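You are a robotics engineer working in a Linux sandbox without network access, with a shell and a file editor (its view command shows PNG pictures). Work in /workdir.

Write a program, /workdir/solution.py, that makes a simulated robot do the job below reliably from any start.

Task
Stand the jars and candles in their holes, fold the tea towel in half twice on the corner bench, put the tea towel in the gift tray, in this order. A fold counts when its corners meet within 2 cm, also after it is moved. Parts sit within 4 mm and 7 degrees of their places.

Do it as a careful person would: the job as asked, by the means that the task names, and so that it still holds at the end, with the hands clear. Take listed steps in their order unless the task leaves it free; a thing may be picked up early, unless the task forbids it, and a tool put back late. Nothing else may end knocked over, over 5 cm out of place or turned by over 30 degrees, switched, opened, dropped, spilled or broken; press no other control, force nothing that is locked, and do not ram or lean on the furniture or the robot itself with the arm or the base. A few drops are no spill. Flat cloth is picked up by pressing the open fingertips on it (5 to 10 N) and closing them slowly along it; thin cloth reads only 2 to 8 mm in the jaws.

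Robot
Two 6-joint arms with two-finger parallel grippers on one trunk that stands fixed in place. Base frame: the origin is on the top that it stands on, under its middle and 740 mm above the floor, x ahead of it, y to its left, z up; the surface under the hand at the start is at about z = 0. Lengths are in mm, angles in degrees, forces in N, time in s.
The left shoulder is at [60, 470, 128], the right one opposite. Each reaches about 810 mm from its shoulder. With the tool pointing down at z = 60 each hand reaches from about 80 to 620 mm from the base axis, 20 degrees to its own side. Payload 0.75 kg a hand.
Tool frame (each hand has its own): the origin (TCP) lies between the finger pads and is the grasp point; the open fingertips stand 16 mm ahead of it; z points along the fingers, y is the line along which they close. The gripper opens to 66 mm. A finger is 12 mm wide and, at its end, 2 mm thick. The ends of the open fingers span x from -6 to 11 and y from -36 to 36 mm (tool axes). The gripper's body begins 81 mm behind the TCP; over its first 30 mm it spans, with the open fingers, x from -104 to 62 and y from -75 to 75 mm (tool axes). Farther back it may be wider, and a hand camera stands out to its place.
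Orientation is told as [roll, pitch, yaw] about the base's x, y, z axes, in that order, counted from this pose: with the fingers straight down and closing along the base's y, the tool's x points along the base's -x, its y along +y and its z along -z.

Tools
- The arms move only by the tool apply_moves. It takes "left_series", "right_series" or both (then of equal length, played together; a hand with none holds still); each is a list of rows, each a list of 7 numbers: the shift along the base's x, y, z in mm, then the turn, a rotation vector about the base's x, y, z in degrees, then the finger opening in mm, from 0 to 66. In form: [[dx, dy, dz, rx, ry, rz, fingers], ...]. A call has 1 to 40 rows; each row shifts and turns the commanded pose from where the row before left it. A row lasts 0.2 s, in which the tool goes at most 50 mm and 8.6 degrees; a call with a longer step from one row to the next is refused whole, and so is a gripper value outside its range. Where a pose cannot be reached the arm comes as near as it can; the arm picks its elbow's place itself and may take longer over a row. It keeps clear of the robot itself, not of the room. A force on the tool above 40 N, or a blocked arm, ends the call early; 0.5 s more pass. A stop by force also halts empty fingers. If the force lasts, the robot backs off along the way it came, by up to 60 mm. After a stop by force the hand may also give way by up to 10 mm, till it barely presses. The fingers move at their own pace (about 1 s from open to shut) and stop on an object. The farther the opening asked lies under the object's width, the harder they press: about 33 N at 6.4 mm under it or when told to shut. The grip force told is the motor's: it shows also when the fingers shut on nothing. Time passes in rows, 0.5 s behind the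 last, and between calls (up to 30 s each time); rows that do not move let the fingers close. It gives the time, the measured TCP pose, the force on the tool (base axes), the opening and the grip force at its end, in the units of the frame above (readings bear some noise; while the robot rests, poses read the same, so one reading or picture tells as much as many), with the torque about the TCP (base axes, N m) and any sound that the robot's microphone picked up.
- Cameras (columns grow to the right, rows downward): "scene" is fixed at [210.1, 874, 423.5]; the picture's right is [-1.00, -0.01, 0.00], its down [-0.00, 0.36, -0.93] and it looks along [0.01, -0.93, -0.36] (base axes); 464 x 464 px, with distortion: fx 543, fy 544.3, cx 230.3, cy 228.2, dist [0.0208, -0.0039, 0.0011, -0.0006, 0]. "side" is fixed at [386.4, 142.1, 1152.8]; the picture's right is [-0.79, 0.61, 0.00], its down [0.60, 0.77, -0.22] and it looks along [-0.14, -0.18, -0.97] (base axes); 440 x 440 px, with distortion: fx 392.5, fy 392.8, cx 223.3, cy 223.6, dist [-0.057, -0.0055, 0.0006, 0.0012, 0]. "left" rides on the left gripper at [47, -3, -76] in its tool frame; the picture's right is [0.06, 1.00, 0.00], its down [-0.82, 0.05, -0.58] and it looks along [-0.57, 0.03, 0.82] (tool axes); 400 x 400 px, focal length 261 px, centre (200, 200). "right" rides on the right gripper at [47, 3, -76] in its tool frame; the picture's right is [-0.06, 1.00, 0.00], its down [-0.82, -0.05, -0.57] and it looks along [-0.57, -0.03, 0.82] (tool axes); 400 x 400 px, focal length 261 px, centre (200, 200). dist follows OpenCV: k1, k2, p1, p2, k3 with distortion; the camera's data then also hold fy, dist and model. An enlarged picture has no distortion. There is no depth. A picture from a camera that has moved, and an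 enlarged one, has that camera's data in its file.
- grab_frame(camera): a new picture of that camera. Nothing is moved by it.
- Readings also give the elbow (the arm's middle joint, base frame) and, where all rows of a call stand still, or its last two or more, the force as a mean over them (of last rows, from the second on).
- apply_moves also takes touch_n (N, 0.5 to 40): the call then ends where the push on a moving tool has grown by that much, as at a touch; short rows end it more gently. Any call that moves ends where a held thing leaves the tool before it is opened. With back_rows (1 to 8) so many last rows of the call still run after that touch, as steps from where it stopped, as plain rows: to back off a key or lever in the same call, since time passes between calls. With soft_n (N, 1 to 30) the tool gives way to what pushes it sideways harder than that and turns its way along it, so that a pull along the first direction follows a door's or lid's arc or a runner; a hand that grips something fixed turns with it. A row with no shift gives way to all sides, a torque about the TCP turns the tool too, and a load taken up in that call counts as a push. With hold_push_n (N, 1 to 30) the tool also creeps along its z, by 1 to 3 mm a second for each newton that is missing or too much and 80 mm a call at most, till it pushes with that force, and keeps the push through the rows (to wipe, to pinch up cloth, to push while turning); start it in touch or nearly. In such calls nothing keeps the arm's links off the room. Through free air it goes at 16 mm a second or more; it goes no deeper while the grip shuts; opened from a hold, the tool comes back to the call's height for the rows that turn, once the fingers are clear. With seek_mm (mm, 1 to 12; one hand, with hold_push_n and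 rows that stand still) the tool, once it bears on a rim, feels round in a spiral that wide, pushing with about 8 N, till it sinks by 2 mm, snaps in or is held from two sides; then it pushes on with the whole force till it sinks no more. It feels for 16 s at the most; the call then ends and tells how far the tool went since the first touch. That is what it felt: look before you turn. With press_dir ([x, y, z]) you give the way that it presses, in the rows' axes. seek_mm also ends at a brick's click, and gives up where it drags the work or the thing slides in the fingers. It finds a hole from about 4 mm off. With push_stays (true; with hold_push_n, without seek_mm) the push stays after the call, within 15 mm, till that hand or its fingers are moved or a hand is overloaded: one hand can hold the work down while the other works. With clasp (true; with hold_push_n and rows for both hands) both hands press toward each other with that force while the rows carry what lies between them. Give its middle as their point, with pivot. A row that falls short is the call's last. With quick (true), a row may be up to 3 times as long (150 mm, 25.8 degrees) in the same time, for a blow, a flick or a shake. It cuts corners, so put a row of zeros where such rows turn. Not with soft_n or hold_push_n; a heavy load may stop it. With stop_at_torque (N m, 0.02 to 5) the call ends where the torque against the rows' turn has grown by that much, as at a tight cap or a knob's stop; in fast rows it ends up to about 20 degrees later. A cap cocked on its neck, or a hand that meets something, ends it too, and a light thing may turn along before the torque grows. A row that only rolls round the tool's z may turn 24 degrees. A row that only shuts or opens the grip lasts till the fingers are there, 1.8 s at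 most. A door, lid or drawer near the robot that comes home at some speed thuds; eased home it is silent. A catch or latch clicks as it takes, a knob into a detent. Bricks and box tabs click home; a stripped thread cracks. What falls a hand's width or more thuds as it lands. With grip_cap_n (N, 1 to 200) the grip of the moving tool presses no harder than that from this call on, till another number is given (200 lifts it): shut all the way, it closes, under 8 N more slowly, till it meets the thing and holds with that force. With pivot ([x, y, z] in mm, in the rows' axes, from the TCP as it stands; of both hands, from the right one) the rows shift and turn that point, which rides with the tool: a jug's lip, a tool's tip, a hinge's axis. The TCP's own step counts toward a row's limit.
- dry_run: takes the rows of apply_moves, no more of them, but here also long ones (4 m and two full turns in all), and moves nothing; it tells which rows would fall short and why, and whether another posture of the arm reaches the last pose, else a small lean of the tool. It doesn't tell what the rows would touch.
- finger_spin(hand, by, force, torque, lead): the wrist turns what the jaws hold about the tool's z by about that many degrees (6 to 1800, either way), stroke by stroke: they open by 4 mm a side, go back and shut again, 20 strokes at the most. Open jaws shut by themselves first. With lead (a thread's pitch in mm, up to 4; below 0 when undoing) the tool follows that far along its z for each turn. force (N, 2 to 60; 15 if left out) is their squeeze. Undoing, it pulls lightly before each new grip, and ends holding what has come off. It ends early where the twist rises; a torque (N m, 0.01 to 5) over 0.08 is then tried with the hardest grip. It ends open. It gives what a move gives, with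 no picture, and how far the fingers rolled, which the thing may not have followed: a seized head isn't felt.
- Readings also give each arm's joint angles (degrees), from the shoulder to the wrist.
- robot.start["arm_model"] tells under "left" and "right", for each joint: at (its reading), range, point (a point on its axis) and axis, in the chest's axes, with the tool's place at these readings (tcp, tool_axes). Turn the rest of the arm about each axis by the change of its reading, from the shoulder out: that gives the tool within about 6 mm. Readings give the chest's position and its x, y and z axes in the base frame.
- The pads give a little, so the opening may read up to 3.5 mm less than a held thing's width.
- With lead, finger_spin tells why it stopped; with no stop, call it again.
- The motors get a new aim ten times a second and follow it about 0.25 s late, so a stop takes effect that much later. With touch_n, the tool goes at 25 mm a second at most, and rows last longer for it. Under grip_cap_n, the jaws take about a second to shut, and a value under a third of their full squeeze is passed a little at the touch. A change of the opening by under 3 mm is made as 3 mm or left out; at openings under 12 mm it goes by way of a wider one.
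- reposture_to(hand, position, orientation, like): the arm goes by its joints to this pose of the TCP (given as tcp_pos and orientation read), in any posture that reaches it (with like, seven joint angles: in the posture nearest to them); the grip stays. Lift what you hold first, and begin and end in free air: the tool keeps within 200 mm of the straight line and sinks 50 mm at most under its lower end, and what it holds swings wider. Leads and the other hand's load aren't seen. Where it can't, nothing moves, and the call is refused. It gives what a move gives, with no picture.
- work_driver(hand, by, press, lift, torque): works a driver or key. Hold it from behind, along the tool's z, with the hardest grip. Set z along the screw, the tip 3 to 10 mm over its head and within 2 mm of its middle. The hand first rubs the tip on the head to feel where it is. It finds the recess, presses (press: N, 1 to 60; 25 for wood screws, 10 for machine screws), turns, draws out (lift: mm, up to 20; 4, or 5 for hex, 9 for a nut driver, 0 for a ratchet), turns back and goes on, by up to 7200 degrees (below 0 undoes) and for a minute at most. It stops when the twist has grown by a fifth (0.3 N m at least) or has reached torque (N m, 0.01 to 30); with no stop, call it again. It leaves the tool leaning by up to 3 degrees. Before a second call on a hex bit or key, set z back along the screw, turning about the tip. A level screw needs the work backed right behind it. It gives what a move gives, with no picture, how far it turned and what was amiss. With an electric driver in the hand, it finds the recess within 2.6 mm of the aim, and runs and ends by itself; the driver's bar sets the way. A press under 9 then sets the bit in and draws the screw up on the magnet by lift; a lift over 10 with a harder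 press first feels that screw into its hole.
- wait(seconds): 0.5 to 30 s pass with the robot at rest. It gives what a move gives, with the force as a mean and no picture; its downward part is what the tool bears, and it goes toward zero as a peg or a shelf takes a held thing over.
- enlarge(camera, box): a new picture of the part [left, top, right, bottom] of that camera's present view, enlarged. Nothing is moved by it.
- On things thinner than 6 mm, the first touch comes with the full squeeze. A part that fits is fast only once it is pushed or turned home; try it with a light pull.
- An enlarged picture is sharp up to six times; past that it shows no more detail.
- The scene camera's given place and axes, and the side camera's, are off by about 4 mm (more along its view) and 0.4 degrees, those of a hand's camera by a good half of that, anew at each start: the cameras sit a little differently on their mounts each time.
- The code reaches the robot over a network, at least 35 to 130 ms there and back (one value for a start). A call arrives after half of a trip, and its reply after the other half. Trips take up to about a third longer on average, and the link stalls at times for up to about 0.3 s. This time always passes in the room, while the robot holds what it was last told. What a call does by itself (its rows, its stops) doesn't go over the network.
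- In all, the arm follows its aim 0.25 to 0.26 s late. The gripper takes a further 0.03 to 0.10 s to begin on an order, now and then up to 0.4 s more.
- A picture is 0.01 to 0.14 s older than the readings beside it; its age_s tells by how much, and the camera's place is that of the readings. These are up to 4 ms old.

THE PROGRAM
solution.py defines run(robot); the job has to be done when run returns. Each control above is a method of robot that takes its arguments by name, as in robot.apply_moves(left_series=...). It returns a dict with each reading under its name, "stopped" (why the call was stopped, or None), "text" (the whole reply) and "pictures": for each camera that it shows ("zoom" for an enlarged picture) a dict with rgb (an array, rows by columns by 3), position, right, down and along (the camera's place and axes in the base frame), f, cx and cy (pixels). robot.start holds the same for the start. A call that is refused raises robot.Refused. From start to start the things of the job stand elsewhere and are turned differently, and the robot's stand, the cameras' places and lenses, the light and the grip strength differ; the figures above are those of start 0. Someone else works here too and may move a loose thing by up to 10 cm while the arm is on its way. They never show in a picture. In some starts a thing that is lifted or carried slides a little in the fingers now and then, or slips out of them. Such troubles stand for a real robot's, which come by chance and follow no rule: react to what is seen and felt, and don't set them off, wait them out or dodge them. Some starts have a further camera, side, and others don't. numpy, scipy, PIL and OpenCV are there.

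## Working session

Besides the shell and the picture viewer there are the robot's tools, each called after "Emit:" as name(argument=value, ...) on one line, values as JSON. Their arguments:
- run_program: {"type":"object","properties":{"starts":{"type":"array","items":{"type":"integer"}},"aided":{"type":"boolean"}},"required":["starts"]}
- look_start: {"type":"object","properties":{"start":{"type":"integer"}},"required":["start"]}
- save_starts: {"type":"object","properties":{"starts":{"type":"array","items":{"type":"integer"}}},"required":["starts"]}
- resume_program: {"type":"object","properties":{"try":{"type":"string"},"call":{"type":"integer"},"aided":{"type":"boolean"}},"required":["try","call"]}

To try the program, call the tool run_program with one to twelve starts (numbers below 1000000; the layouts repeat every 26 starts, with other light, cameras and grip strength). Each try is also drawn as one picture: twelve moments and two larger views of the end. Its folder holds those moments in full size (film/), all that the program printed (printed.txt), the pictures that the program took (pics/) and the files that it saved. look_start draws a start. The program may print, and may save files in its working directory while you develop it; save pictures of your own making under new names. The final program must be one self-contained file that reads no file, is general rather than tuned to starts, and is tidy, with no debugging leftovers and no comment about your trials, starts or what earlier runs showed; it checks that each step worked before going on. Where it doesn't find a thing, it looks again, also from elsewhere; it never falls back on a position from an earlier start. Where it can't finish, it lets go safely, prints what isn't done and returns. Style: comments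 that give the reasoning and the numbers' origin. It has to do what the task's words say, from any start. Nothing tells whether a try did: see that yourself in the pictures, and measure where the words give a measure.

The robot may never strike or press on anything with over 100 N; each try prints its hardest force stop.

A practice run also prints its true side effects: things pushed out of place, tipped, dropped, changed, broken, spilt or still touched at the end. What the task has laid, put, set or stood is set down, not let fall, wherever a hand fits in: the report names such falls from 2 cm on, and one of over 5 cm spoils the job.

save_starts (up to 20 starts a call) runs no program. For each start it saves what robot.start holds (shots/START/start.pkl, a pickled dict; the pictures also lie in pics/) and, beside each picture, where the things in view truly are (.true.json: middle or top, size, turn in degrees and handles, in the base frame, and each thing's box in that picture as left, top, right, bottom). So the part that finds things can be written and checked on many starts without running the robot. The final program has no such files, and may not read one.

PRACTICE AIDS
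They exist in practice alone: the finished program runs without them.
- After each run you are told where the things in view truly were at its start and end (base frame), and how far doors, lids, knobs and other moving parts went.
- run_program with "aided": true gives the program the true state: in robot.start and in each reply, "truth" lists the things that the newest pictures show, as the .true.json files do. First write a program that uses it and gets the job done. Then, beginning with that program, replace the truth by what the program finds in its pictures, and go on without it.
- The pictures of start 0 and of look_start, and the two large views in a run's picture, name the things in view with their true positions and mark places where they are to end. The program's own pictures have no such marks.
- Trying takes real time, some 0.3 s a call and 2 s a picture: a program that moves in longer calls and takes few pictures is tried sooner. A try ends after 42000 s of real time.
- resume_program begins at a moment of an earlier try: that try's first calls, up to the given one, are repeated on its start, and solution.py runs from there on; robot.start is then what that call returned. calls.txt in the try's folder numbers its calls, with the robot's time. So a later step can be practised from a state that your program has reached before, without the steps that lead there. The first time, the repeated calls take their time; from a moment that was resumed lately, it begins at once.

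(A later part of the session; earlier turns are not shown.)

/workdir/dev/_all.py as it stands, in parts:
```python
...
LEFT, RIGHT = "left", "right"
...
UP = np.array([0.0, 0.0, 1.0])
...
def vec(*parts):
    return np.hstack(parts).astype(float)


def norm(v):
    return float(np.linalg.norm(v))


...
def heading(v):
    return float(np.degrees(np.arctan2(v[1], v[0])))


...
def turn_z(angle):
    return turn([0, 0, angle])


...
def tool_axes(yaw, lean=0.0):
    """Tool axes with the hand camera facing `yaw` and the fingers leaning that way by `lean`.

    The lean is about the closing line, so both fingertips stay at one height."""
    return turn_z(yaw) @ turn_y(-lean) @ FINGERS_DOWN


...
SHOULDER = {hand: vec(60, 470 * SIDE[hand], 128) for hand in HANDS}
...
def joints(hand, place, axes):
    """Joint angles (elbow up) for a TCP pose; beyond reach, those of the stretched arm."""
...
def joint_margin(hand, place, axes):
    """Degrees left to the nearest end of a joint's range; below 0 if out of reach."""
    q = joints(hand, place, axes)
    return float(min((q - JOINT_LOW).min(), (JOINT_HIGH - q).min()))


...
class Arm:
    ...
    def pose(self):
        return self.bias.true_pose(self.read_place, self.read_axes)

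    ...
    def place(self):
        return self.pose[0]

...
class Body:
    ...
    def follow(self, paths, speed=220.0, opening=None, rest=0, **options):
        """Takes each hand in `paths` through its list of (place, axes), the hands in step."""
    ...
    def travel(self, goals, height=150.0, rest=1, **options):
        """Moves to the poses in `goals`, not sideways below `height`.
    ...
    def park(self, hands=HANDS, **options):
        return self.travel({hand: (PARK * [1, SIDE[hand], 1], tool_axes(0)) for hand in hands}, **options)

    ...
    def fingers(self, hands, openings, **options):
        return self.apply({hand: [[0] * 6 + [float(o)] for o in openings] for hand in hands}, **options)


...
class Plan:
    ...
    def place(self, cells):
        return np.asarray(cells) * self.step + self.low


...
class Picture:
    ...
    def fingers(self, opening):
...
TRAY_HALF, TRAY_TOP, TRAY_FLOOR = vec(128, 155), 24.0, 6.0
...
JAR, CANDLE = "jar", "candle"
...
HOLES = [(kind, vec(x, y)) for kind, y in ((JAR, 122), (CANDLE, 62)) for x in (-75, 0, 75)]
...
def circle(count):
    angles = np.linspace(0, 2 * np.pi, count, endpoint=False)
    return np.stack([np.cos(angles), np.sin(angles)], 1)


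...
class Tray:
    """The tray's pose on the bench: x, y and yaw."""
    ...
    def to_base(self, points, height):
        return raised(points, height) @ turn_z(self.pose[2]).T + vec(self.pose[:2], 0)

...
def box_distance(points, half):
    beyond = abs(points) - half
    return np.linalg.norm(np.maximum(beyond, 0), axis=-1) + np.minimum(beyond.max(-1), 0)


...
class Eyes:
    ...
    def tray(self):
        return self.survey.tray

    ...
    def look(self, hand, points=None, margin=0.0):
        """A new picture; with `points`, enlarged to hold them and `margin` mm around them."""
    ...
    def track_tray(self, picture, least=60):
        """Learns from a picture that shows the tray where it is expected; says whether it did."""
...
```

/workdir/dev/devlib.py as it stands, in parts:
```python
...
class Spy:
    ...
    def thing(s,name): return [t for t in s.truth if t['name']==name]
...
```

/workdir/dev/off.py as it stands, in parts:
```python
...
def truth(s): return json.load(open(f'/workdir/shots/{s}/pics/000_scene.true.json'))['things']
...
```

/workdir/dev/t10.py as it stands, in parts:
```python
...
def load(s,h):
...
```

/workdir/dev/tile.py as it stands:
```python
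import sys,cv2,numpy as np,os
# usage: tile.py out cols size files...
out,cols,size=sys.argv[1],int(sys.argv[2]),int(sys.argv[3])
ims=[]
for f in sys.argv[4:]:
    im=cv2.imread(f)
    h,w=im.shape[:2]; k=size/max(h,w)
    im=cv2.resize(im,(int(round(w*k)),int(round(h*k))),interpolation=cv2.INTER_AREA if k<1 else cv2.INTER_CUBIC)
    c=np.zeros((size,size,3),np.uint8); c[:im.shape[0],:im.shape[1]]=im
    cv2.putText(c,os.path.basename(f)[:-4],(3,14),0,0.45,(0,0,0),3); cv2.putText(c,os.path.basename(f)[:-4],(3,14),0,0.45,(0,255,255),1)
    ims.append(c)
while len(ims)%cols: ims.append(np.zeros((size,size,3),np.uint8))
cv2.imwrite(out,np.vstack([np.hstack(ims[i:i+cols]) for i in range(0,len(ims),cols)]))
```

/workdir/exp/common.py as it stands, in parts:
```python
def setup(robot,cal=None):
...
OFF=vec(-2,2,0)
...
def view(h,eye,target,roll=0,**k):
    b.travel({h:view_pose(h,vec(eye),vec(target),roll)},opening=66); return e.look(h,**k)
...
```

```bash
cd /workdir && cat src/45_eyes.py src/50_survey.py exp/common.py dev/devlib.py dev/off.py dev/v.sh dev/build.py; ls exp runs; cat solution.py | tail -50
```

```text
# ---------------------------------------------------------------- the hand cameras

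CAMERA_PLACE = {LEFT: vec(47, -3, -76), RIGHT: vec(47, 3, -76)}
# The middle of what the open fingers leave clear in a hand camera's picture, in tool axes.
CLEAR_VIEW = unit(vec(-0.38, 0, 0.92))


def looking_at(hand, eye, target, facing):
    """The tool pose with the camera at `eye` and `target` in clear view, its far side toward `facing`."""
    axes = tool_axes(facing)
    now, wanted = axes @ CLEAR_VIEW, unit(target - eye)
    axes = turn(unit(np.cross(now, wanted)) * np.degrees(np.arccos(np.clip(now @ wanted, -1, 1)))) @ axes
    return eye - axes @ CAMERA_PLACE[hand], axes


class Eyes:
    """Takes the hand cameras' pictures, and keeps the tray and the arms' errors up to date by them."""

    def __init__(self, body):
        self.body, self.robot = body, body.robot
        self.survey = Survey(body)
        self.mount, self.tint = {}, dict.fromkeys(HANDS)
        for hand in HANDS:
            shot = self.robot.start["pictures"][hand]
            told = Rotation.from_matrix(np.array([shot["right"], shot["down"], shot["along"]]).T).as_matrix()
            self.mount[hand] = [CAMERA_PLACE[hand].copy(), body.arm[hand].read_axes.T @ told]
            self.measure_mount(self.picture(hand, shot))

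    @property
    def tray(self):
        return self.survey.tray

    def measure_mount(self, picture):
        offset, share = camera_offset(picture)
        if share > 0.7:
            self.mount[picture.hand][0] += offset
        return share > 0.7

    def lens(self, hand, tool, shot):
        (place, axes), (mount_place, mount_axes) = tool, self.mount[hand]
        return Lens(place + axes @ mount_place, axes @ mount_axes, shot["f"], vec(shot["cx"], shot["cy"]))

    def picture(self, hand, shot):
        arm = self.body.arm[hand]
        picture = Picture(hand, shot["rgb"], self.lens(hand, arm.pose, shot), arm.pose, arm.opening, self.tint[hand])
        picture.shot, picture.read_pose = shot, (arm.read_place, arm.read_axes)
        return picture

    def refresh(self, picture):
        picture.tool = self.body.arm[picture.hand].bias.true_pose(*picture.read_pose)
        picture.lens = self.lens(picture.hand, picture.tool, picture.shot)

    def look(self, hand, points=None, margin=0.0):
        """A new picture; with `points`, enlarged to hold them and `margin` mm around them."""
        if points is not None:
            shot = self.robot.start["pictures"][hand]
            size = shot["rgb"].shape[0]
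            lens = self.lens(hand, self.body.arm[hand].pose, shot)
            around = np.reshape(points, (-1, 1, 3)) + margin * raised(circle(8), 0)
            pixels = np.clip(np.nan_to_num(lens.pixels(around.reshape(-1, 3))), 0, size)
            low, high = pixels.min(0), pixels.max(0)
            side = int(np.clip((high - low).max(), size / 5, size))
            left, top = np.clip((low + high - side) / 2, 0, size - side).astype(int).tolist()
            if side < 0.9 * size:
                reply = self.robot.enlarge(camera=hand, box=[left, top, left + side, top + side])
                return self.picture(hand, reply["pictures"]["zoom"])
        return self.picture(hand, self.robot.grab_frame(camera=hand)["pictures"][hand])

    def look_at_tray(self, hand):
        corners = TRAY_HALF * [[1, 1], [1, -1], [-1, -1], [-1, 1]]
        return self.look(hand, self.tray.to_base(corners, TRAY_TOP), 40)

    def track_tray(self, picture, least=60):
        """Learns from a picture that shows the tray where it is expected; says whether it did."""
        spread = np.sqrt(np.diag(self.survey.doubt(picture)))
        fit = lambda start: fit_tray(picture, self.tray, 3 * spread + [1, 1, 1, 5, 5, 5], (12, 9, 6, 4, 2.5), start)
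        best = fit(np.zeros(6))
        if best[3] < 0.9:
            best = max(best, fit(self.aim_at_tray(picture, self.tray)), key=lambda result: result[2])
        change, information, count, share = best
        if count < least or share < 0.62 or self.survey.surprise(picture, change, information) > 40:
            return False
        self.survey.learn(picture, change, information)
        self.refresh(picture)
        return True

    @staticmethod
    def aim_at_tray(picture, tray):
        """The camera's turn that best lays the tray's outline over the wood in the picture."""
        own = Plan(-TRAY_HALF + 4, TRAY_HALF, 10.0).xy.reshape(-1, 2)
        points = tray.to_base(own, TRAY_TOP)
        rim, outward = box_sides(0, TRAY_HALF, 20)
        around = tray.to_base(rim + 14 * outward, TRAY_TOP / 2)
        wood = blur(1.0 * picture.wood - picture.bench, 1.5)

        def score(turned):
            lens = picture.lens.moved(vec(picture.lens.axes @ turned, 0, 0, 0))
            return sample(wood, lens.pixels(points)).sum() - 2 * sample(wood, lens.pixels(around)).sum()

        best = np.zeros(3)
        for step, count in ((2.0, 4), (0.7, 2)):
            steps = step * np.arange(-count, count + 1)
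            best = max((best + (a, b, c) for a in steps for b in steps for c in (-1.5 * step, 0, 1.5 * step)), key=score)
        return vec(picture.lens.axes @ best, 0, 0, 0)

    def find_tray(self, picture):
        """Looks for the tray anywhere in the picture; says whether it was found."""
        fits = []
        for pose in search_tray(picture):
            _, _, count, share = fit = fit_tray(picture, Tray(pose), [3, 3, 3, 25, 25, 12], (12, 9, 6, 4, 2.5))
            if count > 90 and share > 0.68:
                fits.append((count * share ** 2, pose, fit))
        if not fits:
            return False
        _, pose, (change, information, _, _) = max(fits, key=lambda entry: entry[0])
        self.survey.restart_tray(pose)
        self.survey.learn(picture, change, information)
        self.refresh(picture)
        return True


# ---------------------------------------------------------------- finding the tray and the arms' errors

# Places of the camera, and rolls of the wrist, from which each hand looks at the tray. They
# spread over the postures in which the hand will work.
SURVEY_VIEWS = {
    RIGHT: [((330, -330, 300), 80), ((250, -230, 260), 0), ((330, -200, 300), -80), ((240, -120, 300), -130)],
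    LEFT: [((300, 180, 330), -100), ((380, 60, 300), -50), ((270, 30, 220), 0), ((380, 60, 300), 60),
           ((280, 160, 300), 110)]}
OVERVIEWS = [((270, -330, 380), 0), ((250, -200, 380), 0), ((270, -450, 380), 0), ((330, -300, 330), -40)]


def view_pose(hand, eye, target, roll):
    """The reachable way of looking at `target` from near `eye` with the wrist nearest to `roll`."""
    for pull in (0, 0.15, 0.3, 0.5):
        nearer = eye + pull * vec((target - eye)[:2], 0)
        poses = [looking_at(hand, nearer, target, facing) for facing in range(0, 360, 10)]
        poses = [pose for pose in poses if joint_margin(hand, *pose) > 3]
        if poses:
            return min(poses, key=lambda pose: abs(joints(hand, *pose)[5] - roll))
    return None


def locate_tray(body, eyes):
    for place, yaw in OVERVIEWS:
        body.travel({RIGHT: (vec(place), tool_axes(yaw))}, opening=66)
        picture = eyes.look(RIGHT)
        if eyes.tint[RIGHT] is None:
            eyes.tint[RIGHT] = picture.tint
        if eyes.find_tray(picture):
            return
    raise Trouble("the gift tray is not to be seen")


def survey_arms(body, eyes):
    body.park([LEFT], opening=66)
    eyes.tint[LEFT] = eyes.look(LEFT).tint
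    locate_tray(body, eyes)
    for hand in (RIGHT, LEFT):
        for eye, roll in SURVEY_VIEWS[hand]:
            pose = view_pose(hand, vec(eye), vec(eyes.tray.pose[:2], TRAY_TOP), roll)
            if pose is not None:
                body.travel({hand: pose})
                eyes.track_tray(eyes.look_at_tray(hand))
        body.park([hand])
def setup(robot,cal=None):
    global SPY,S,b,e,L,R
    S=SPY=Spy(robot); b=Body(S); L,R=b.arm[LEFT],b.arm[RIGHT]
    if cal is None:
        e=Eyes(b); survey_arms(b,e); save_cal(); return
    st=pickle.load(open('/workdir/shots/0/start.pkl','rb'))
    e=Eyes.__new__(Eyes); e.body,e.robot=b,S; e.survey=Survey(b)
    e.mount,e.tint,e.survey.covariance,tp,terms=pickle.load(open(f'/workdir/runs/{cal}/cal.pkl','rb'))[:5]
    e.survey.tray=Tray(tp); S.start=dict(S.start); S.start['pictures']={h:st['pictures'][h] for h in HANDS}
    for h in HANDS: b.arm[h].bias.terms=terms[h]
    save_cal()
def save_cal():
    pickle.dump((e.mount,e.tint,e.survey.covariance,e.tray.pose,{h:b.arm[h].bias.terms for h in HANDS}),open(f'cal.pkl','wb'))
def best_grip(hand,p,close_dir,sgns=(90,-90)):
    best=None
    for sgn in sgns:
        for lean in range(-40,41,5):
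            yaw=close_dir+sgn; A=tool_axes(yaw,lean); q=vec(p[:2],0)-16*A[:,2]
            m=min(joint_margin(hand,q,A),joint_margin(hand,q+60*UP,A))
            sc=min(m,4)*20-abs(lean)-abs(joints(hand,q,A)[5])*.05
            if best is None or sc>best[0]: best=(sc,A,m,yaw,lean)
    return best[1]
TIP=vec(3.7,0,16)
def tip(h):
    p,A=b.arm[h].pose; return p+A@TIP
def at_tip(p,A,z=0): return vec(p[:2],z)-A@TIP,A
def xpinch(goals,op=50,push=8,steps=16,hover=45,z=0,lift=30,height=100,press=4):
    hs=list(goals)
    b.travel({h:at_tip(p,A,z+hover) for h,(p,A) in goals.items()},opening=op,height=height)
    b.follow({h:[at_tip(p,A,z+16)] for h,(p,A) in goals.items()},speed=100,rest=1)
    b.follow({h:[at_tip(p,A,z-1)] for h,(p,A) in goals.items()},speed=40,rest=1)
    for h in hs:
        a=b.arm[h]; t1=tip(h); roll=lambda:np.degrees(a.axes[2,1]); r0=roll()
        b.fingers([h],[op]*press,hold_push_n=push); t0=tip(h); r1=roll()
        st=b.fingers([h],list(np.linspace(op,0,steps+1)[1:]),hold_push_n=push)
        if st: b.fingers([h],[0,0])
        m='pinch %s aim %s down %s press %s shut %s roll %.1f %.1f %.1f'%(h[0],goals[h][0][:2],t1,t0,tip(h),r0,r1,roll()); print(m,a.opening,a.grip,st and 'stop')
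    if lift:
        b.shift({h:(0,0,lift+20) for h in hs},rows=3); print('  lifted',[(int(tip(h)[2]),b.arm[h].opening,b.arm[h].grip) for h in hs])
def carry(h,p,yaw,lean=0):
    # tip at p; tilts outward as little as the reach needs
    out=heading(p-SHOULDER[h])
    for t in range(0,91,3):
        A=turn(-t*toward(out+90))@tool_axes(yaw,lean); q=p-A@TIP
        if joint_margin(h,q,A)>3: return q,A
    print('unreachable',h,p); return q,A
def pair(keys,y0,hw,yaw=0):
    return {h:[carry(h,vec(x,y0+SIDE[h]*hw,z),yaw,lean) for x,z,lean in keys] for h in HANDS}
def stretch(limit=4,n=12):
    for i in range(n):
        b.shift({LEFT:(0,3,0),RIGHT:(0,-3,0)},rows=1); t=(R.force[1]-L.force[1])/2
        if t>5+limit: break
    print('stretch %.0f tension %.1f'%(norm(tip(LEFT)-tip(RIGHT)),t),L.opening,R.opening); return norm(tip(LEFT)-tip(RIGHT))
OFF=vec(-2,2,0)
def keep(pic):
    pickle.dump(dict(hand=pic.hand,lens=(pic.lens.place,pic.lens.axes,pic.lens.focal,pic.lens.centre),tool=pic.tool,opening=b.arm[pic.hand].opening,tint=pic.tint,truth=S.truth),open(f'k{S.np:03d}.pkl','wb')); return pic
_look=Eyes.look
Eyes.look=lambda self,*a,**k: keep(_look(self,*a,**k))
def view(h,eye,target,roll=0,**k):
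    b.travel({h:view_pose(h,vec(eye),vec(target),roll)},opening=66); return e.look(h,**k)
def stripe_y(pic,x,near):
    plan=Plan((x-20,near-35),(x+20,near+35),1.0); red=plan.draw(pic.lens,(pic.yellow<-.4)&pic.free,2).mean(1)
    return (red*plan.xy[:,0,1]).sum()/red.sum()
def jaws(h):
    return keep(e.picture(h,S.enlarge(camera=h,box=[130,70,270,210])['pictures']['zoom']))
# development wrapper: logs calls, truth and pictures
import pickle, json, cv2, numpy as np, time, os
np.set_printoptions(precision=1,suppress=True,linewidth=200)
class Spy:
    def __init__(s,robot,savepics=False):
        s._r=robot; s.start=robot.start; s.Refused=robot.Refused; s.truth=robot.start.get('truth'); s.n=0; s.np=0
        s.f=open('log.txt','w',buffering=1); s.clock=robot.start.get('clock',0); s.last=robot.start; s.savepics=savepics; s.tag=''
    def log(s,*a): print(*a,file=s.f)
    def __getattr__(s,name):
        fn=getattr(s._r,name)
        def call(**kw):
            s.n+=1
            try: r=fn(**kw)
            except s.Refused as e:
                s.log(f'#{s.n} {name} REFUSED {e}'); raise
            s.truth=r.get('truth',s.truth)
            if 'clock' in r:
                s.clock=r['clock']; s.last=r
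                o={k:(len(v) if k.endswith('series') else v) for k,v in kw.items()}
                hs=[h for h in('left','right') if h+'_series' in kw] or ['left','right']
                s.log(f'#{s.n} t={s.clock} {name[:5]}',' '.join(f'{k[:6]}={v}' for k,v in o.items()),' | '.join(f"{h[0]} {r[h+'_tcp_pos']} {r[h+'_orientation']} F{r[h+'_wrist_force']} o{r[h+'_opening']} g{r[h+'_grasp_force']}" for h in hs))
                extra=[l for l in r['text'].split('\n') if not l.startswith(('clock','left_','right_','chest','left joints','right joints'))]
                if extra: s.log('   TEXT',extra)
            if r.get('pictures'):
                s.np+=1; p=list(r['pictures'].values())[0]
                s.log(f'#{s.n} pic {s.np} {kw} {s.tag}')
                pickle.dump(dict(pic={k:v for k,v in p.items() if k!='rgb'},kw=kw,tag=s.tag,call=s.n,last={k:v for k,v in s.last.items() if k not in('pictures','text','truth','arm_model')},truth=s.truth),open(f'p{s.np:03d}.pkl','wb'))
                cv2.imwrite(f'p{s.np:03d}.png',p['rgb'][:,:,::-1])
            return r
        return call
    def thing(s,name): return [t for t in s.truth if t['name']==name]
    def corners(s): return np.array(s.thing('tea towel')[0]['own_corners'])
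    def towel(s,msg=''):
        t=s.thing('tea towel')[0]; m=f"   towel {msg} {[[int(v) for v in c] for c in t['own_corners']]} open {t['lies_open']} top {t['top_z']} "+str({k:v for k,v in t.items() if k not in('name','own_corners','lies_open','top_z','corners','box','centre')} or '')
        s.log(m); print(m); return t
    def zoomat(s,cam,p,half):
        c=s.start['pictures'].get(cam) if cam in('scene','side') else None
        if c is None:
            c=s.grab_frame(camera=cam)['pictures'][cam]
            if cam in ('scene','side'): s.start['pictures'][cam]=c
        q=np.array([c['right'],c['down'],c['along']])@(np.array(p)-c['position']); u=c['f']*q[:2]/q[2]+[c['cx'],c['cy']]; r=c['f']*half/q[2]
        W=c['rgb'].shape[0]; r=min(r,W/2-1); u=np.clip(u,r,W-r)
        return s.enlarge(camera=cam,box=[int(v) for v in(u[0]-r,u[1]-r,u[0]+r,u[1]+r)])
import sys,pickle,glob,json; sys.path.insert(0,'/workdir/dev')
import numpy as np
_src=''.join(open(p).read() for p in sorted(glob.glob('/workdir/src/*.py')))
exec(compile(_src,'/workdir/dev/_all.py','exec')); open('/workdir/dev/_all.py','w').write(_src)
np.set_printoptions(precision=2,suppress=True,linewidth=200)
def ori2R(o): return Rotation.from_euler('xyz',o,degrees=True).as_matrix()@FINGERS_DOWN
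def rawpic(h,p,last,rgb=None,tint=None):
    ax=Rotation.from_matrix(np.array([p['right'],p['down'],p['along']]).T).as_matrix()
    return Picture(h,p['rgb'] if rgb is None else rgb,Lens(vec(p['position']),ax,p['f'],vec(p['cx'],p['cy'])),(vec(last[h+'_tcp_pos']),ori2R(last[h+'_orientation'])),last[h+'_opening'],tint)
def shot(s): return pickle.load(open(f'/workdir/shots/{s}/start.pkl','rb'))
def truth(s): return json.load(open(f'/workdir/shots/{s}/pics/000_scene.true.json'))['things']
class FakeRobot:
    def __init__(s,start): s.start=start
def mkeyes(st):
    b=Body(FakeRobot(shot(st%26) if isinstance(st,int) else st)); return b,Eyes(b)
def kept(run,n):
    d=pickle.load(open(f'/workdir/runs/{run}/k{n:03d}.pkl','rb')); rgb=cv2.imread(f'/workdir/runs/{run}/p{n:03d}.png')[:,:,::-1]
    p=Picture(d['hand'],rgb,Lens(*d['lens']),d['tool'],d['opening'],d['tint']); p.truth=d['truth']; return p
def towel_truth(p): return np.array([t for t in p.truth if t['name']=='tea towel'][0]['own_corners'])
def plan_rgb(p,plan,z=2): return np.clip(plan.draw(p.lens,p.rgb,z),0,255).astype(np.uint8)[:,:,::-1].copy()
#!/bin/bash
# v.sh cols size [glob]: montage of the newest run's pictures
d=$(ls -d /workdir/runs/* | tail -1); echo $d
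python3 /workdir/dev/tile.py /workdir/viz/a.png ${1:-3} ${2:-400} $d/${3:-p[0-9]*.png}
tail -1 $d/calls.txt; grep -h TEXT $d/log.txt | cut -c1-220 | tail -5
import sys,glob
# build.py [exp.py]: concatenates src parts (+ an experiment / the dev wrapper) into solution.py
parts=sorted(glob.glob('/workdir/src/*.py'))
txt=''.join(open(p).read() for p in parts)
for a in sys.argv[1:]:
    txt+="\n\nimport sys; sys.path.insert(0,'/workdir/dev')\nfrom devlib import *\n"+open(a).read()
open('/workdir/solution.py','w').write(txt)
compile(txt,'solution.py','exec')
exp:
common.py
e1.py
e2.py
e3.py
spy_track.py

runs:
003_start0
004_start0
004_start13
004_start4
005_start0
006_start2
007_start0
007_start2
008_start2
009_start0
009_start16
009_start2
010_start2
011_start2
012_start2
013_start2
014_start2
015_start2
016_start2
016_start4
017_start2
018_start2
019_start2
020_start2
021_start2
022_start2
023_start2
024_start2
025_start2
026_start2
    b.travel({h:at_tip(p,A,z+hover) for h,(p,A) in goals.items()},opening=op,height=height)
    b.follow({h:[at_tip(p,A,z+16)] for h,(p,A) in goals.items()},speed=100,rest=1)
    b.follow({h:[at_tip(p,A,z-1)] for h,(p,A) in goals.items()},speed=40,rest=1)
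    for h in hs:
        a=b.arm[h]; t1=tip(h); roll=lambda:np.degrees(a.axes[2,1]); r0=roll()
        b.fingers([h],[op]*press,hold_push_n=push); t0=tip(h); r1=roll()
        st=b.fingers([h],list(np.linspace(op,0,steps+1)[1:]),hold_push_n=push)
        if st: b.fingers([h],[0,0])
        m='pinch %s aim %s down %s press %s shut %s roll %.1f %.1f %.1f'%(h[0],goals[h][0][:2],t1,t0,tip(h),r0,r1,roll()); print(m,a.opening,a.grip,st and 'stop')
    if lift:
        b.shift({h:(0,0,lift+20) for h in hs},rows=3); print('  lifted',[(int(tip(h)[2]),b.arm[h].opening,b.arm[h].grip) for h in hs])
def carry(h,p,yaw,lean=0):
    # tip at p; tilts outward as little as the reach needs
    out=heading(p-SHOULDER[h])
    for t in range(0,91,3):
        A=turn(-t*toward(out+90))@tool_axes(yaw,lean); q=p-A@TIP
        if joint_margin(h,q,A)>3: return q,A
    print('unreachable',h,p); return q,A
def pair(keys,y0,hw,yaw=0):
    return {h:[carry(h,vec(x,y0+SIDE[h]*hw,z),yaw,lean) for x,z,lean in keys] for h in HANDS}
def stretch(limit=4,n=12):
    for i in range(n):
        b.shift({LEFT:(0,3,0),RIGHT:(0,-3,0)},rows=1); t=(R.force[1]-L.force[1])/2
        if t>5+limit: break
    print('stretch %.0f tension %.1f'%(norm(tip(LEFT)-tip(RIGHT)),t),L.opening,R.opening); return norm(tip(LEFT)-tip(RIGHT))
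OFF=vec(-2,2,0)
def keep(pic):
    pickle.dump(dict(hand=pic.hand,lens=(pic.lens.place,pic.lens.axes,pic.lens.focal,pic.lens.centre),tool=pic.tool,opening=b.arm[pic.hand].opening,tint=pic.tint,truth=S.truth),open(f'k{S.np:03d}.pkl','wb')); return pic
_look=Eyes.look
Eyes.look=lambda self,*a,**k: keep(_look(self,*a,**k))
def view(h,eye,target,roll=0,**k):
    b.travel({h:view_pose(h,vec(eye),vec(target),roll)},opening=66); return e.look(h,**k)
def stripe_y(pic,x,near):
    plan=Plan((x-20,near-35),(x+20,near+35),1.0); red=plan.draw(pic.lens,(pic.yellow<-.4)&pic.free,2).mean(1)
    return (red*plan.xy[:,0,1]).sum()/red.sum()
def jaws(h):
    return keep(e.picture(h,S.enlarge(camera=h,box=[130,70,270,210])['pictures']['zoom']))


import sys; sys.path.insert(0,'/workdir/dev')
from devlib import *
def run(robot):
    setup(robot,'010_start2')
    for x,outer,op in ((440,-12,42),(370,-12,30),(300,6,30),(230,6,20),(400,-5,45),(260,-20,44)):
        A=tool_axes(0); b.travel({RIGHT:at_tip(vec(x,-62,0),A,70)},opening=66,height=60)
        edge=stripe_y(e.look(RIGHT),x-35,-65)-19
        print('--',x,outer,op,'edge %.1f'%edge)
        p=vec(x,edge+outer+op/2,0); xpinch({RIGHT:(p,A)},op=op,steps=max(8,op//3),height=50,lift=25); jaws(RIGHT)
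        b.follow({RIGHT:[at_tip(p,A,8)]},speed=60,rest=1); b.fingers([RIGHT],[op]*3); b.shift({RIGHT:(0,0,40)},rows=2)
    view(RIGHT,(280,-60,400),(310,40,0))
```

```bash
cd /workdir && python3 dev/tile.py viz/a.png 2 600 start0/pics/000_scene.png start0/pics/000_side.png runs/025_start2/p001.png runs/025_start2/p002.png; python3 - <<'E'
import json
print(json.dumps(json.load(open('/workdir/shots/0/pics/000_scene.true.json')))[:4000])
E
```

```text
{"time_s": 0.0, "things": [{"name": "gift tray", "centre": [329.0, -428.0, 12.0], "size": [256.0, 310.0, 24.0], "yaw": -6.0, "tilt": 0, "foot_top_z": [0.0, 24.0], "box": [121, 176, 246, 227]}, {"name": "jam jar", "centre": [237.0, 359.0, 33.0], "size": [38.0, 38.0, 54.0], "yaw": 2.0, "tilt": 0, "foot_top_z": [6.0, 60.0], "box": [197, 362, 230, 421]}, {"name": "jam jar", "centre": [353.0, 343.0, 33.0], "size": [38.0, 38.0, 54.0], "yaw": -19.0, "tilt": 0, "foot_top_z": [6.0, 60.0], "box": [96, 354, 133, 411]}, {"name": "jam jar", "centre": [413.0, 343.0, 33.0], "size": [38.0, 38.0, 54.0], "yaw": -90.0, "tilt": 0, "foot_top_z": [6.0, 60.0], "box": [43, 354, 82, 405]}, {"name": "beeswax candle", "centre": [256.0, 276.0, 41.0], "size": [22.0, 22.0, 70.0], "yaw": -90.0, "tilt": 0, "foot_top_z": [6.0, 76.0], "box": [192, 315, 210, 371]}, {"name": "beeswax candle", "centre": [314.0, 279.0, 41.0], "size": [22.0, 22.0, 70.0], "yaw": 149.0, "tilt": 0, "foot_top_z": [6.0, 76.0], "box": [145, 316, 166, 373]}, {"name": "beeswax candle", "centre": [393.0, 272.0, 41.0], "size": [22.0, 22.0, 70.0], "yaw": -135.0, "tilt": 0, "foot_top_z": [6.0, 76.0], "box": [84, 313, 105, 370]}, {"name": "tea towel", "centre": [373.0, 5.0, 21.0], "corners": [[306.0, -52.0, 48.0], [385.0, -123.0, 3.0], [458.0, 78.0, 13.0], [341.0, 107.0, 2.0]], "top_z": 74.0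, "own_corners": [[387.0, 120.0, 2.0], [318.0, -9.0, 1.0], [394.0, -110.0, 1.0], [404.0, 79.0, 1.0]], "lies_open": 0.24, "box": [83, 234, 187, 311]}, {"name": "corner bench", "top": [300.0, -22.0, 0.0], "size": [1295.0, 786.0], "yaw": -90.0}, {"name": "gift tray", "top": [323.0, -484.0, 6.0], "size": [240.0, 180.0], "yaw": -6.0}, {"name": "plywood goods board", "centre": [330.0, 312.0, 5.0], "size": [150.0, 240.0, 10.0], "yaw": -90.0, "tilt": 0, "foot_top_z": [0.0, 10.0], "box": [37, 348, 238, 432]}, {"name": "green t-shirt", "centre": [379.0, 510.0, 35.0], "corners": [[288.0, 457.0, 7.0], [448.0, 428.0, 10.0], [476.0, 556.0, 2.0], [338.0, 618.0, 11.0]], "top_z": 120.0, "own_corners": [[281.0, 488.0, 2.0], [371.0, 475.0, 1.0], [450.0, 439.0, 1.0], [344.0, 608.0, 1.0]], "lies_open": 0.22, "neck": [476.0, 549.0, 8.0], "box": [-7, 391, 135, 466]}]}
```

View /workdir/viz/a.png

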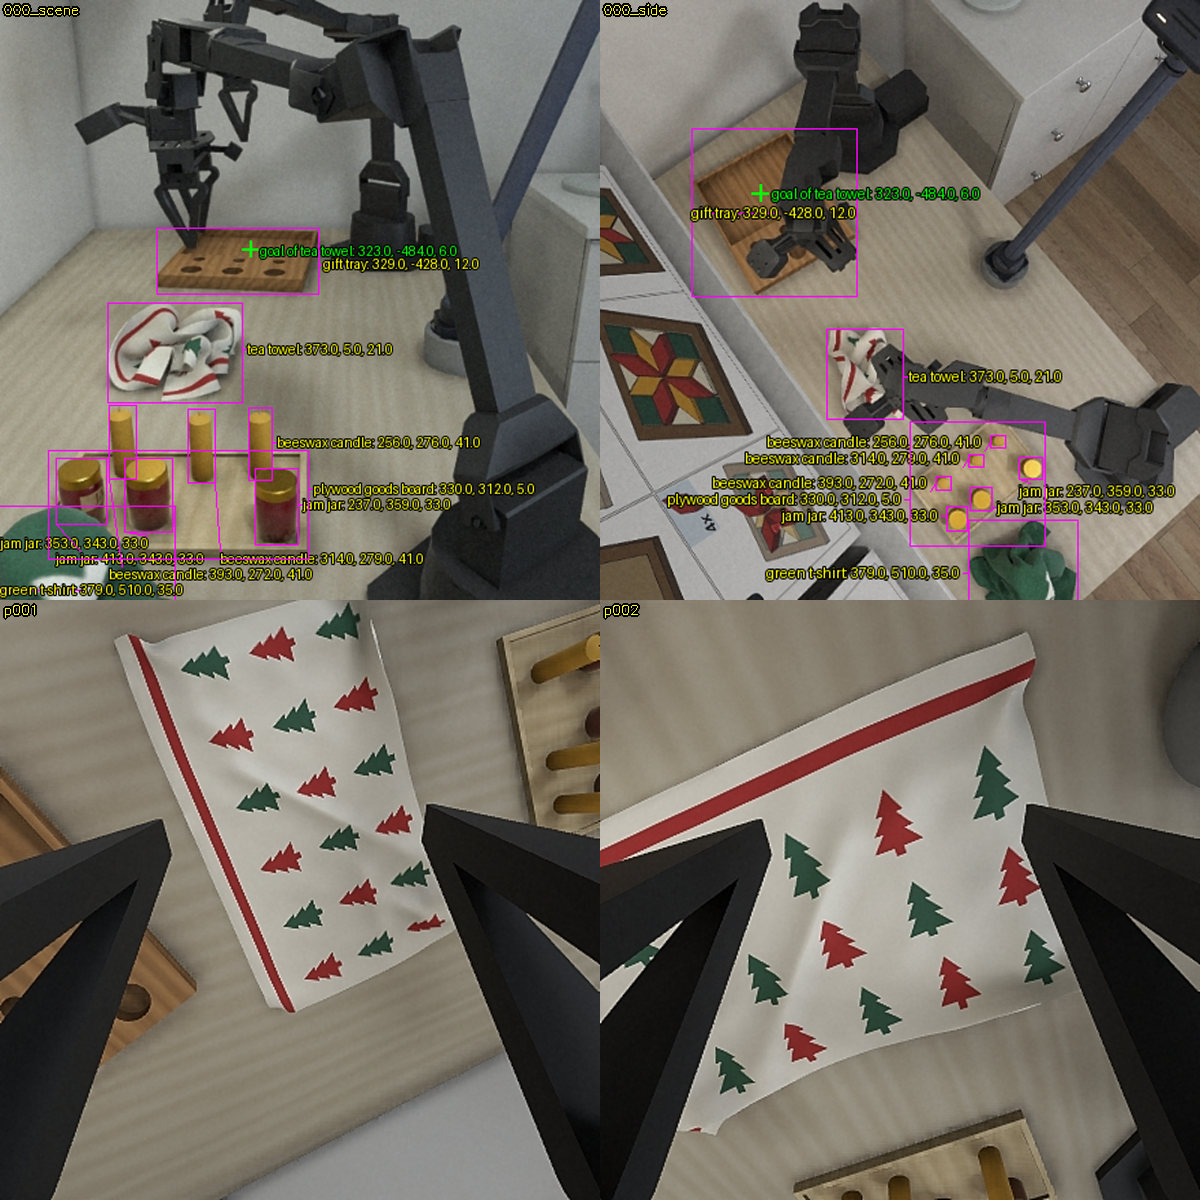

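```bash
cd /workdir && cat > dev/t20.py <<'E'
from off import *
im=np.full((1100,1500,3),255,np.uint8)
for s in range(26):
    T=truth(s); o=np.array([(s%7)*214+107,(s//7)*140+130])
    P=lambda p:(o+np.array([-p[1],-p[0]])*0.17).astype(np.int32)
    for t in T:
        if t['name'] in('gift tray','plywood goods board') and 'centre' in t:
            h=np.array(t['size'][:2])/2; c=(np.array([[1,1],[1,-1],[-1,-1],[-1,1]])*h)@turn_z(t['yaw'])[:2,:2].T+t['centre'][:2]
            cv2.polylines(im,[np.array([P(p) for p in c])],True,(0,100,200),1)
            if t['name']=='gift tray':
                tr=Tray((*t['centre'][:2],t['yaw']))
                for k,a in HOLES: cv2.circle(im,tuple(P(tr.to_base(a,0)).tolist()),3 if k==JAR else 2,(0,0,0),1)
        if t['name'] in('tea towel','green t-shirt'): cv2.polylines(im,[np.array([P(p) for p in t['corners']])],True,(255,0,0) if 'towel' in t['name'] else (0,150,0),1)
        if t['name'] in('jam jar','beeswax candle'): cv2.circle(im,tuple(P(t['centre']).tolist()),3 if 'jar' in t['name'] else 2,(0,0,255),-1)
    cv2.circle(im,tuple(P((0,0)).tolist()),9,(0,0,0),1); cv2.circle(im,tuple(P((170,40)).tolist()),2,(255,0,255),-1)
    cv2.putText(im,str(s),tuple((o+[-90,-5]).tolist()),0,.5,(0,0,0))
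cv2.imwrite('/workdir/viz/a.png',im[:580])
E
cd dev && python3 t20.py
```

```text
(no output)
```

View /workdir/viz/a.png

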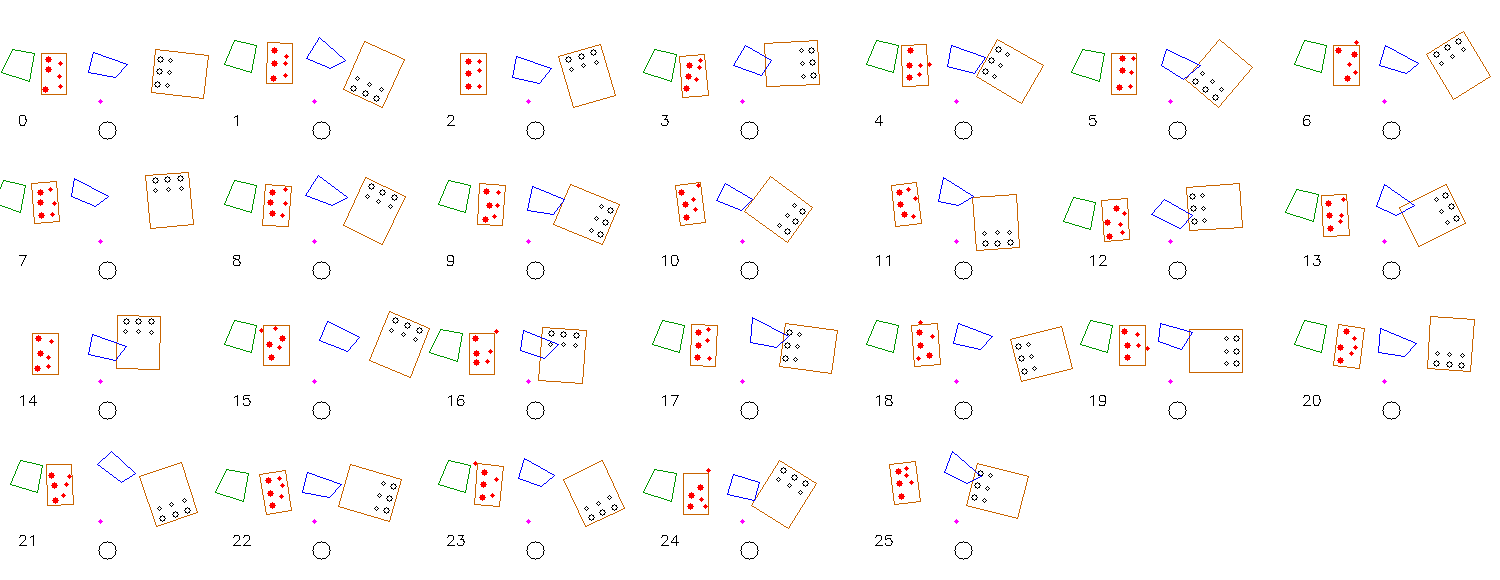

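```bash
cd /workdir && cat > exp/e4.py <<'E'
PART_RADIUS={JAR:19.,CANDLE:11.}; PART_HEIGHT={JAR:54.,CANDLE:70.}; GRIP_HEIGHT={JAR:40.,CANDLE:50.}
def parts_truth():
    return [(JAR if 'jar' in t['name'] else CANDLE,vec(t['centre'][:2],t['foot_top_z'][0]),t['tilt']) for t in S.truth if t['name'] in('jam jar','beeswax candle')]
def clearance(hand,tcp,axes,opening,others):
    worst=99
    for kind,p,_ in others:
        h=np.clip(p[2]+PART_HEIGHT[kind]+4-(tcp[2]-16),0,80); own=(vec(p[:2],tcp[2])-tcp)@axes
        thick=3+0.46*h; half=vec(7+0.33*h,thick/2)
        worst=min(worst,box_distance(vec(own[0]-3,abs(own[1])-opening/2-thick/2),half)-PART_RADIUS[kind])
    return worst
def pick_yaw(hand,tcp,opening,others):
    best=None
    for yaw in range(0,360,10):
        A=tool_axes(yaw); m=min(joint_margin(hand,tcp,A),joint_margin(hand,tcp+90*UP,A))
        sc=min(m,3)*20+min(clearance(hand,tcp,A,opening,others),12)*5-abs(joints(hand,tcp,A)[5])*.1
        if best is None or sc>best[0]: best=(sc,A,yaw)
    return best[1]
def near(kind,p):
    c=[q for q in parts_truth() if q[0]==kind]
    return min(c,key=lambda q:norm(q[1][:2]-p[:2]))
PAD=vec(2.5,0,0)
def pick(hand,kind,p,others):
    op=2*PART_RADIUS[kind]+20; g=p+GRIP_HEIGHT[kind]*UP; A=pick_yaw(hand,g,op,others); a=b.arm[hand]
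    b.travel({hand:(vec(p[:2],p[2]+PART_HEIGHT[kind]+50),A)},opening=66,height=150)
    S.tag='hover '+kind; e.look(hand); p=near(kind,p)[1]-OFF; g=p+GRIP_HEIGHT[kind]*UP-A@PAD
    b.follow({hand:[(vec(g[:2],p[2]+PART_HEIGHT[kind]+26),A)]},speed=100,opening=op,rest=2)
    b.follow({hand:[(g,A)]},speed=80,rest=1); e0=a.place-g
    b.fingers([hand],[0]); z=a.place[2]-p[2]
    b.follow({hand:[(g+70*UP,A)]},speed=120,rest=1)
    S.log('pick',hand,kind,e0,a.opening,a.grip); S.tag='held '+kind; e.look(hand)
    return z
def put(hand,kind,p,z):
    a=b.arm[hand]; A=tool_axes(heading(p-SHOULDER[hand])); g=vec(p[:2],z)-A@PAD
    b.travel({hand:(g+25*UP,A)},height=160)
    b.follow({hand:[(g-4*UP,A)]},speed=40,rest=1); e0=a.place-g
    b.fingers([hand],[2*PART_RADIUS[kind]+20]); e1=a.place-g
    b.follow({hand:[(g+80*UP,A)]},speed=100)
    S.log('put',e0,e1)
def insert(kind,k,z,others):
    hand=RIGHT; a=R; hole=lambda:e.tray.to_base(HOLES[k][1],TRAY_TOP)
    A=pick_yaw(hand,hole()+(z-18)*UP,2*PART_RADIUS[kind]+14,others); at=lambda h:(hole()+(z+h)*UP-A@PAD,A)
    b.travel({hand:at(40)},height=160); S.tag='over hole'; pic=e.look(hand); ok=e.track_tray(pic,40)
    b.follow({hand:[at(15)]},speed=60,rest=1); b.follow({hand:[at(4)]},speed=40,rest=1); e0=a.place-at(0)[0]; e.look(hand)
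    tt=[t for t in S.thing('gift tray') if 'centre' in t][0]; th=Tray((*tt['centre'][:2],tt['yaw'])).to_base(HOLES[k][1],TRAY_TOP); tp=near(kind,th)
    t0=S.clock; st=b.fingers([hand],[0]*5,hold_push_n=8,seek_mm=6); e1=a.place-at(0)[0]
    print(kind,k,'trk',ok,'servo',e0,'true',tp[1]-th,tp[2],'after',e1,'t %.0f'%(S.clock-t0),st and st[:150])
    b.fingers([hand],[2*PART_RADIUS[kind]+14]); e2=a.place-at(0)[0]
    b.follow({hand:[at(60)]},speed=100,rest=1,opening=None); b.fingers([hand],[66]); S.tag='after'; e.look(hand); tp=near(kind,th); print('    open',e2,'end',tp[1]-th,tp[2])
    return (kind,hole()-18*UP,0)
def run(robot):
    global OFF
    setup(robot)
    tt=[t for t in robot.start['truth'] if t['name']=='gift tray' and 'centre' in t][0]; OFF=vec(tt['centre'][:2]-e.tray.pose[:2],0); print('off',OFF,tt['yaw']-e.tray.pose[2])
    done=[]
    for n in range(6):
        S.tag='board'; view(LEFT,(330,330,380),(350,290,30),roll=0 if n%2 else 60)
        P=[q for q in parts_truth() if q[1][1]>120]
        kind=CANDLE if n%2==0 else JAR; i=[j for j,q in enumerate(P) if q[0]==kind][0]
        z=pick(LEFT,kind,P[i][1],P[:i]+P[i+1:]); put(LEFT,kind,vec(170,40,0),z); b.park([LEFT],opening=66)
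        z=pick(RIGHT,kind,vec(170,40,0),[])
        done.append(insert(kind,(0 if kind==JAR else 3)+n//2,z,done))
    b.park()
E
python3 dev/build.py exp/common.py exp/e4.py
```

```text
(no output)
```

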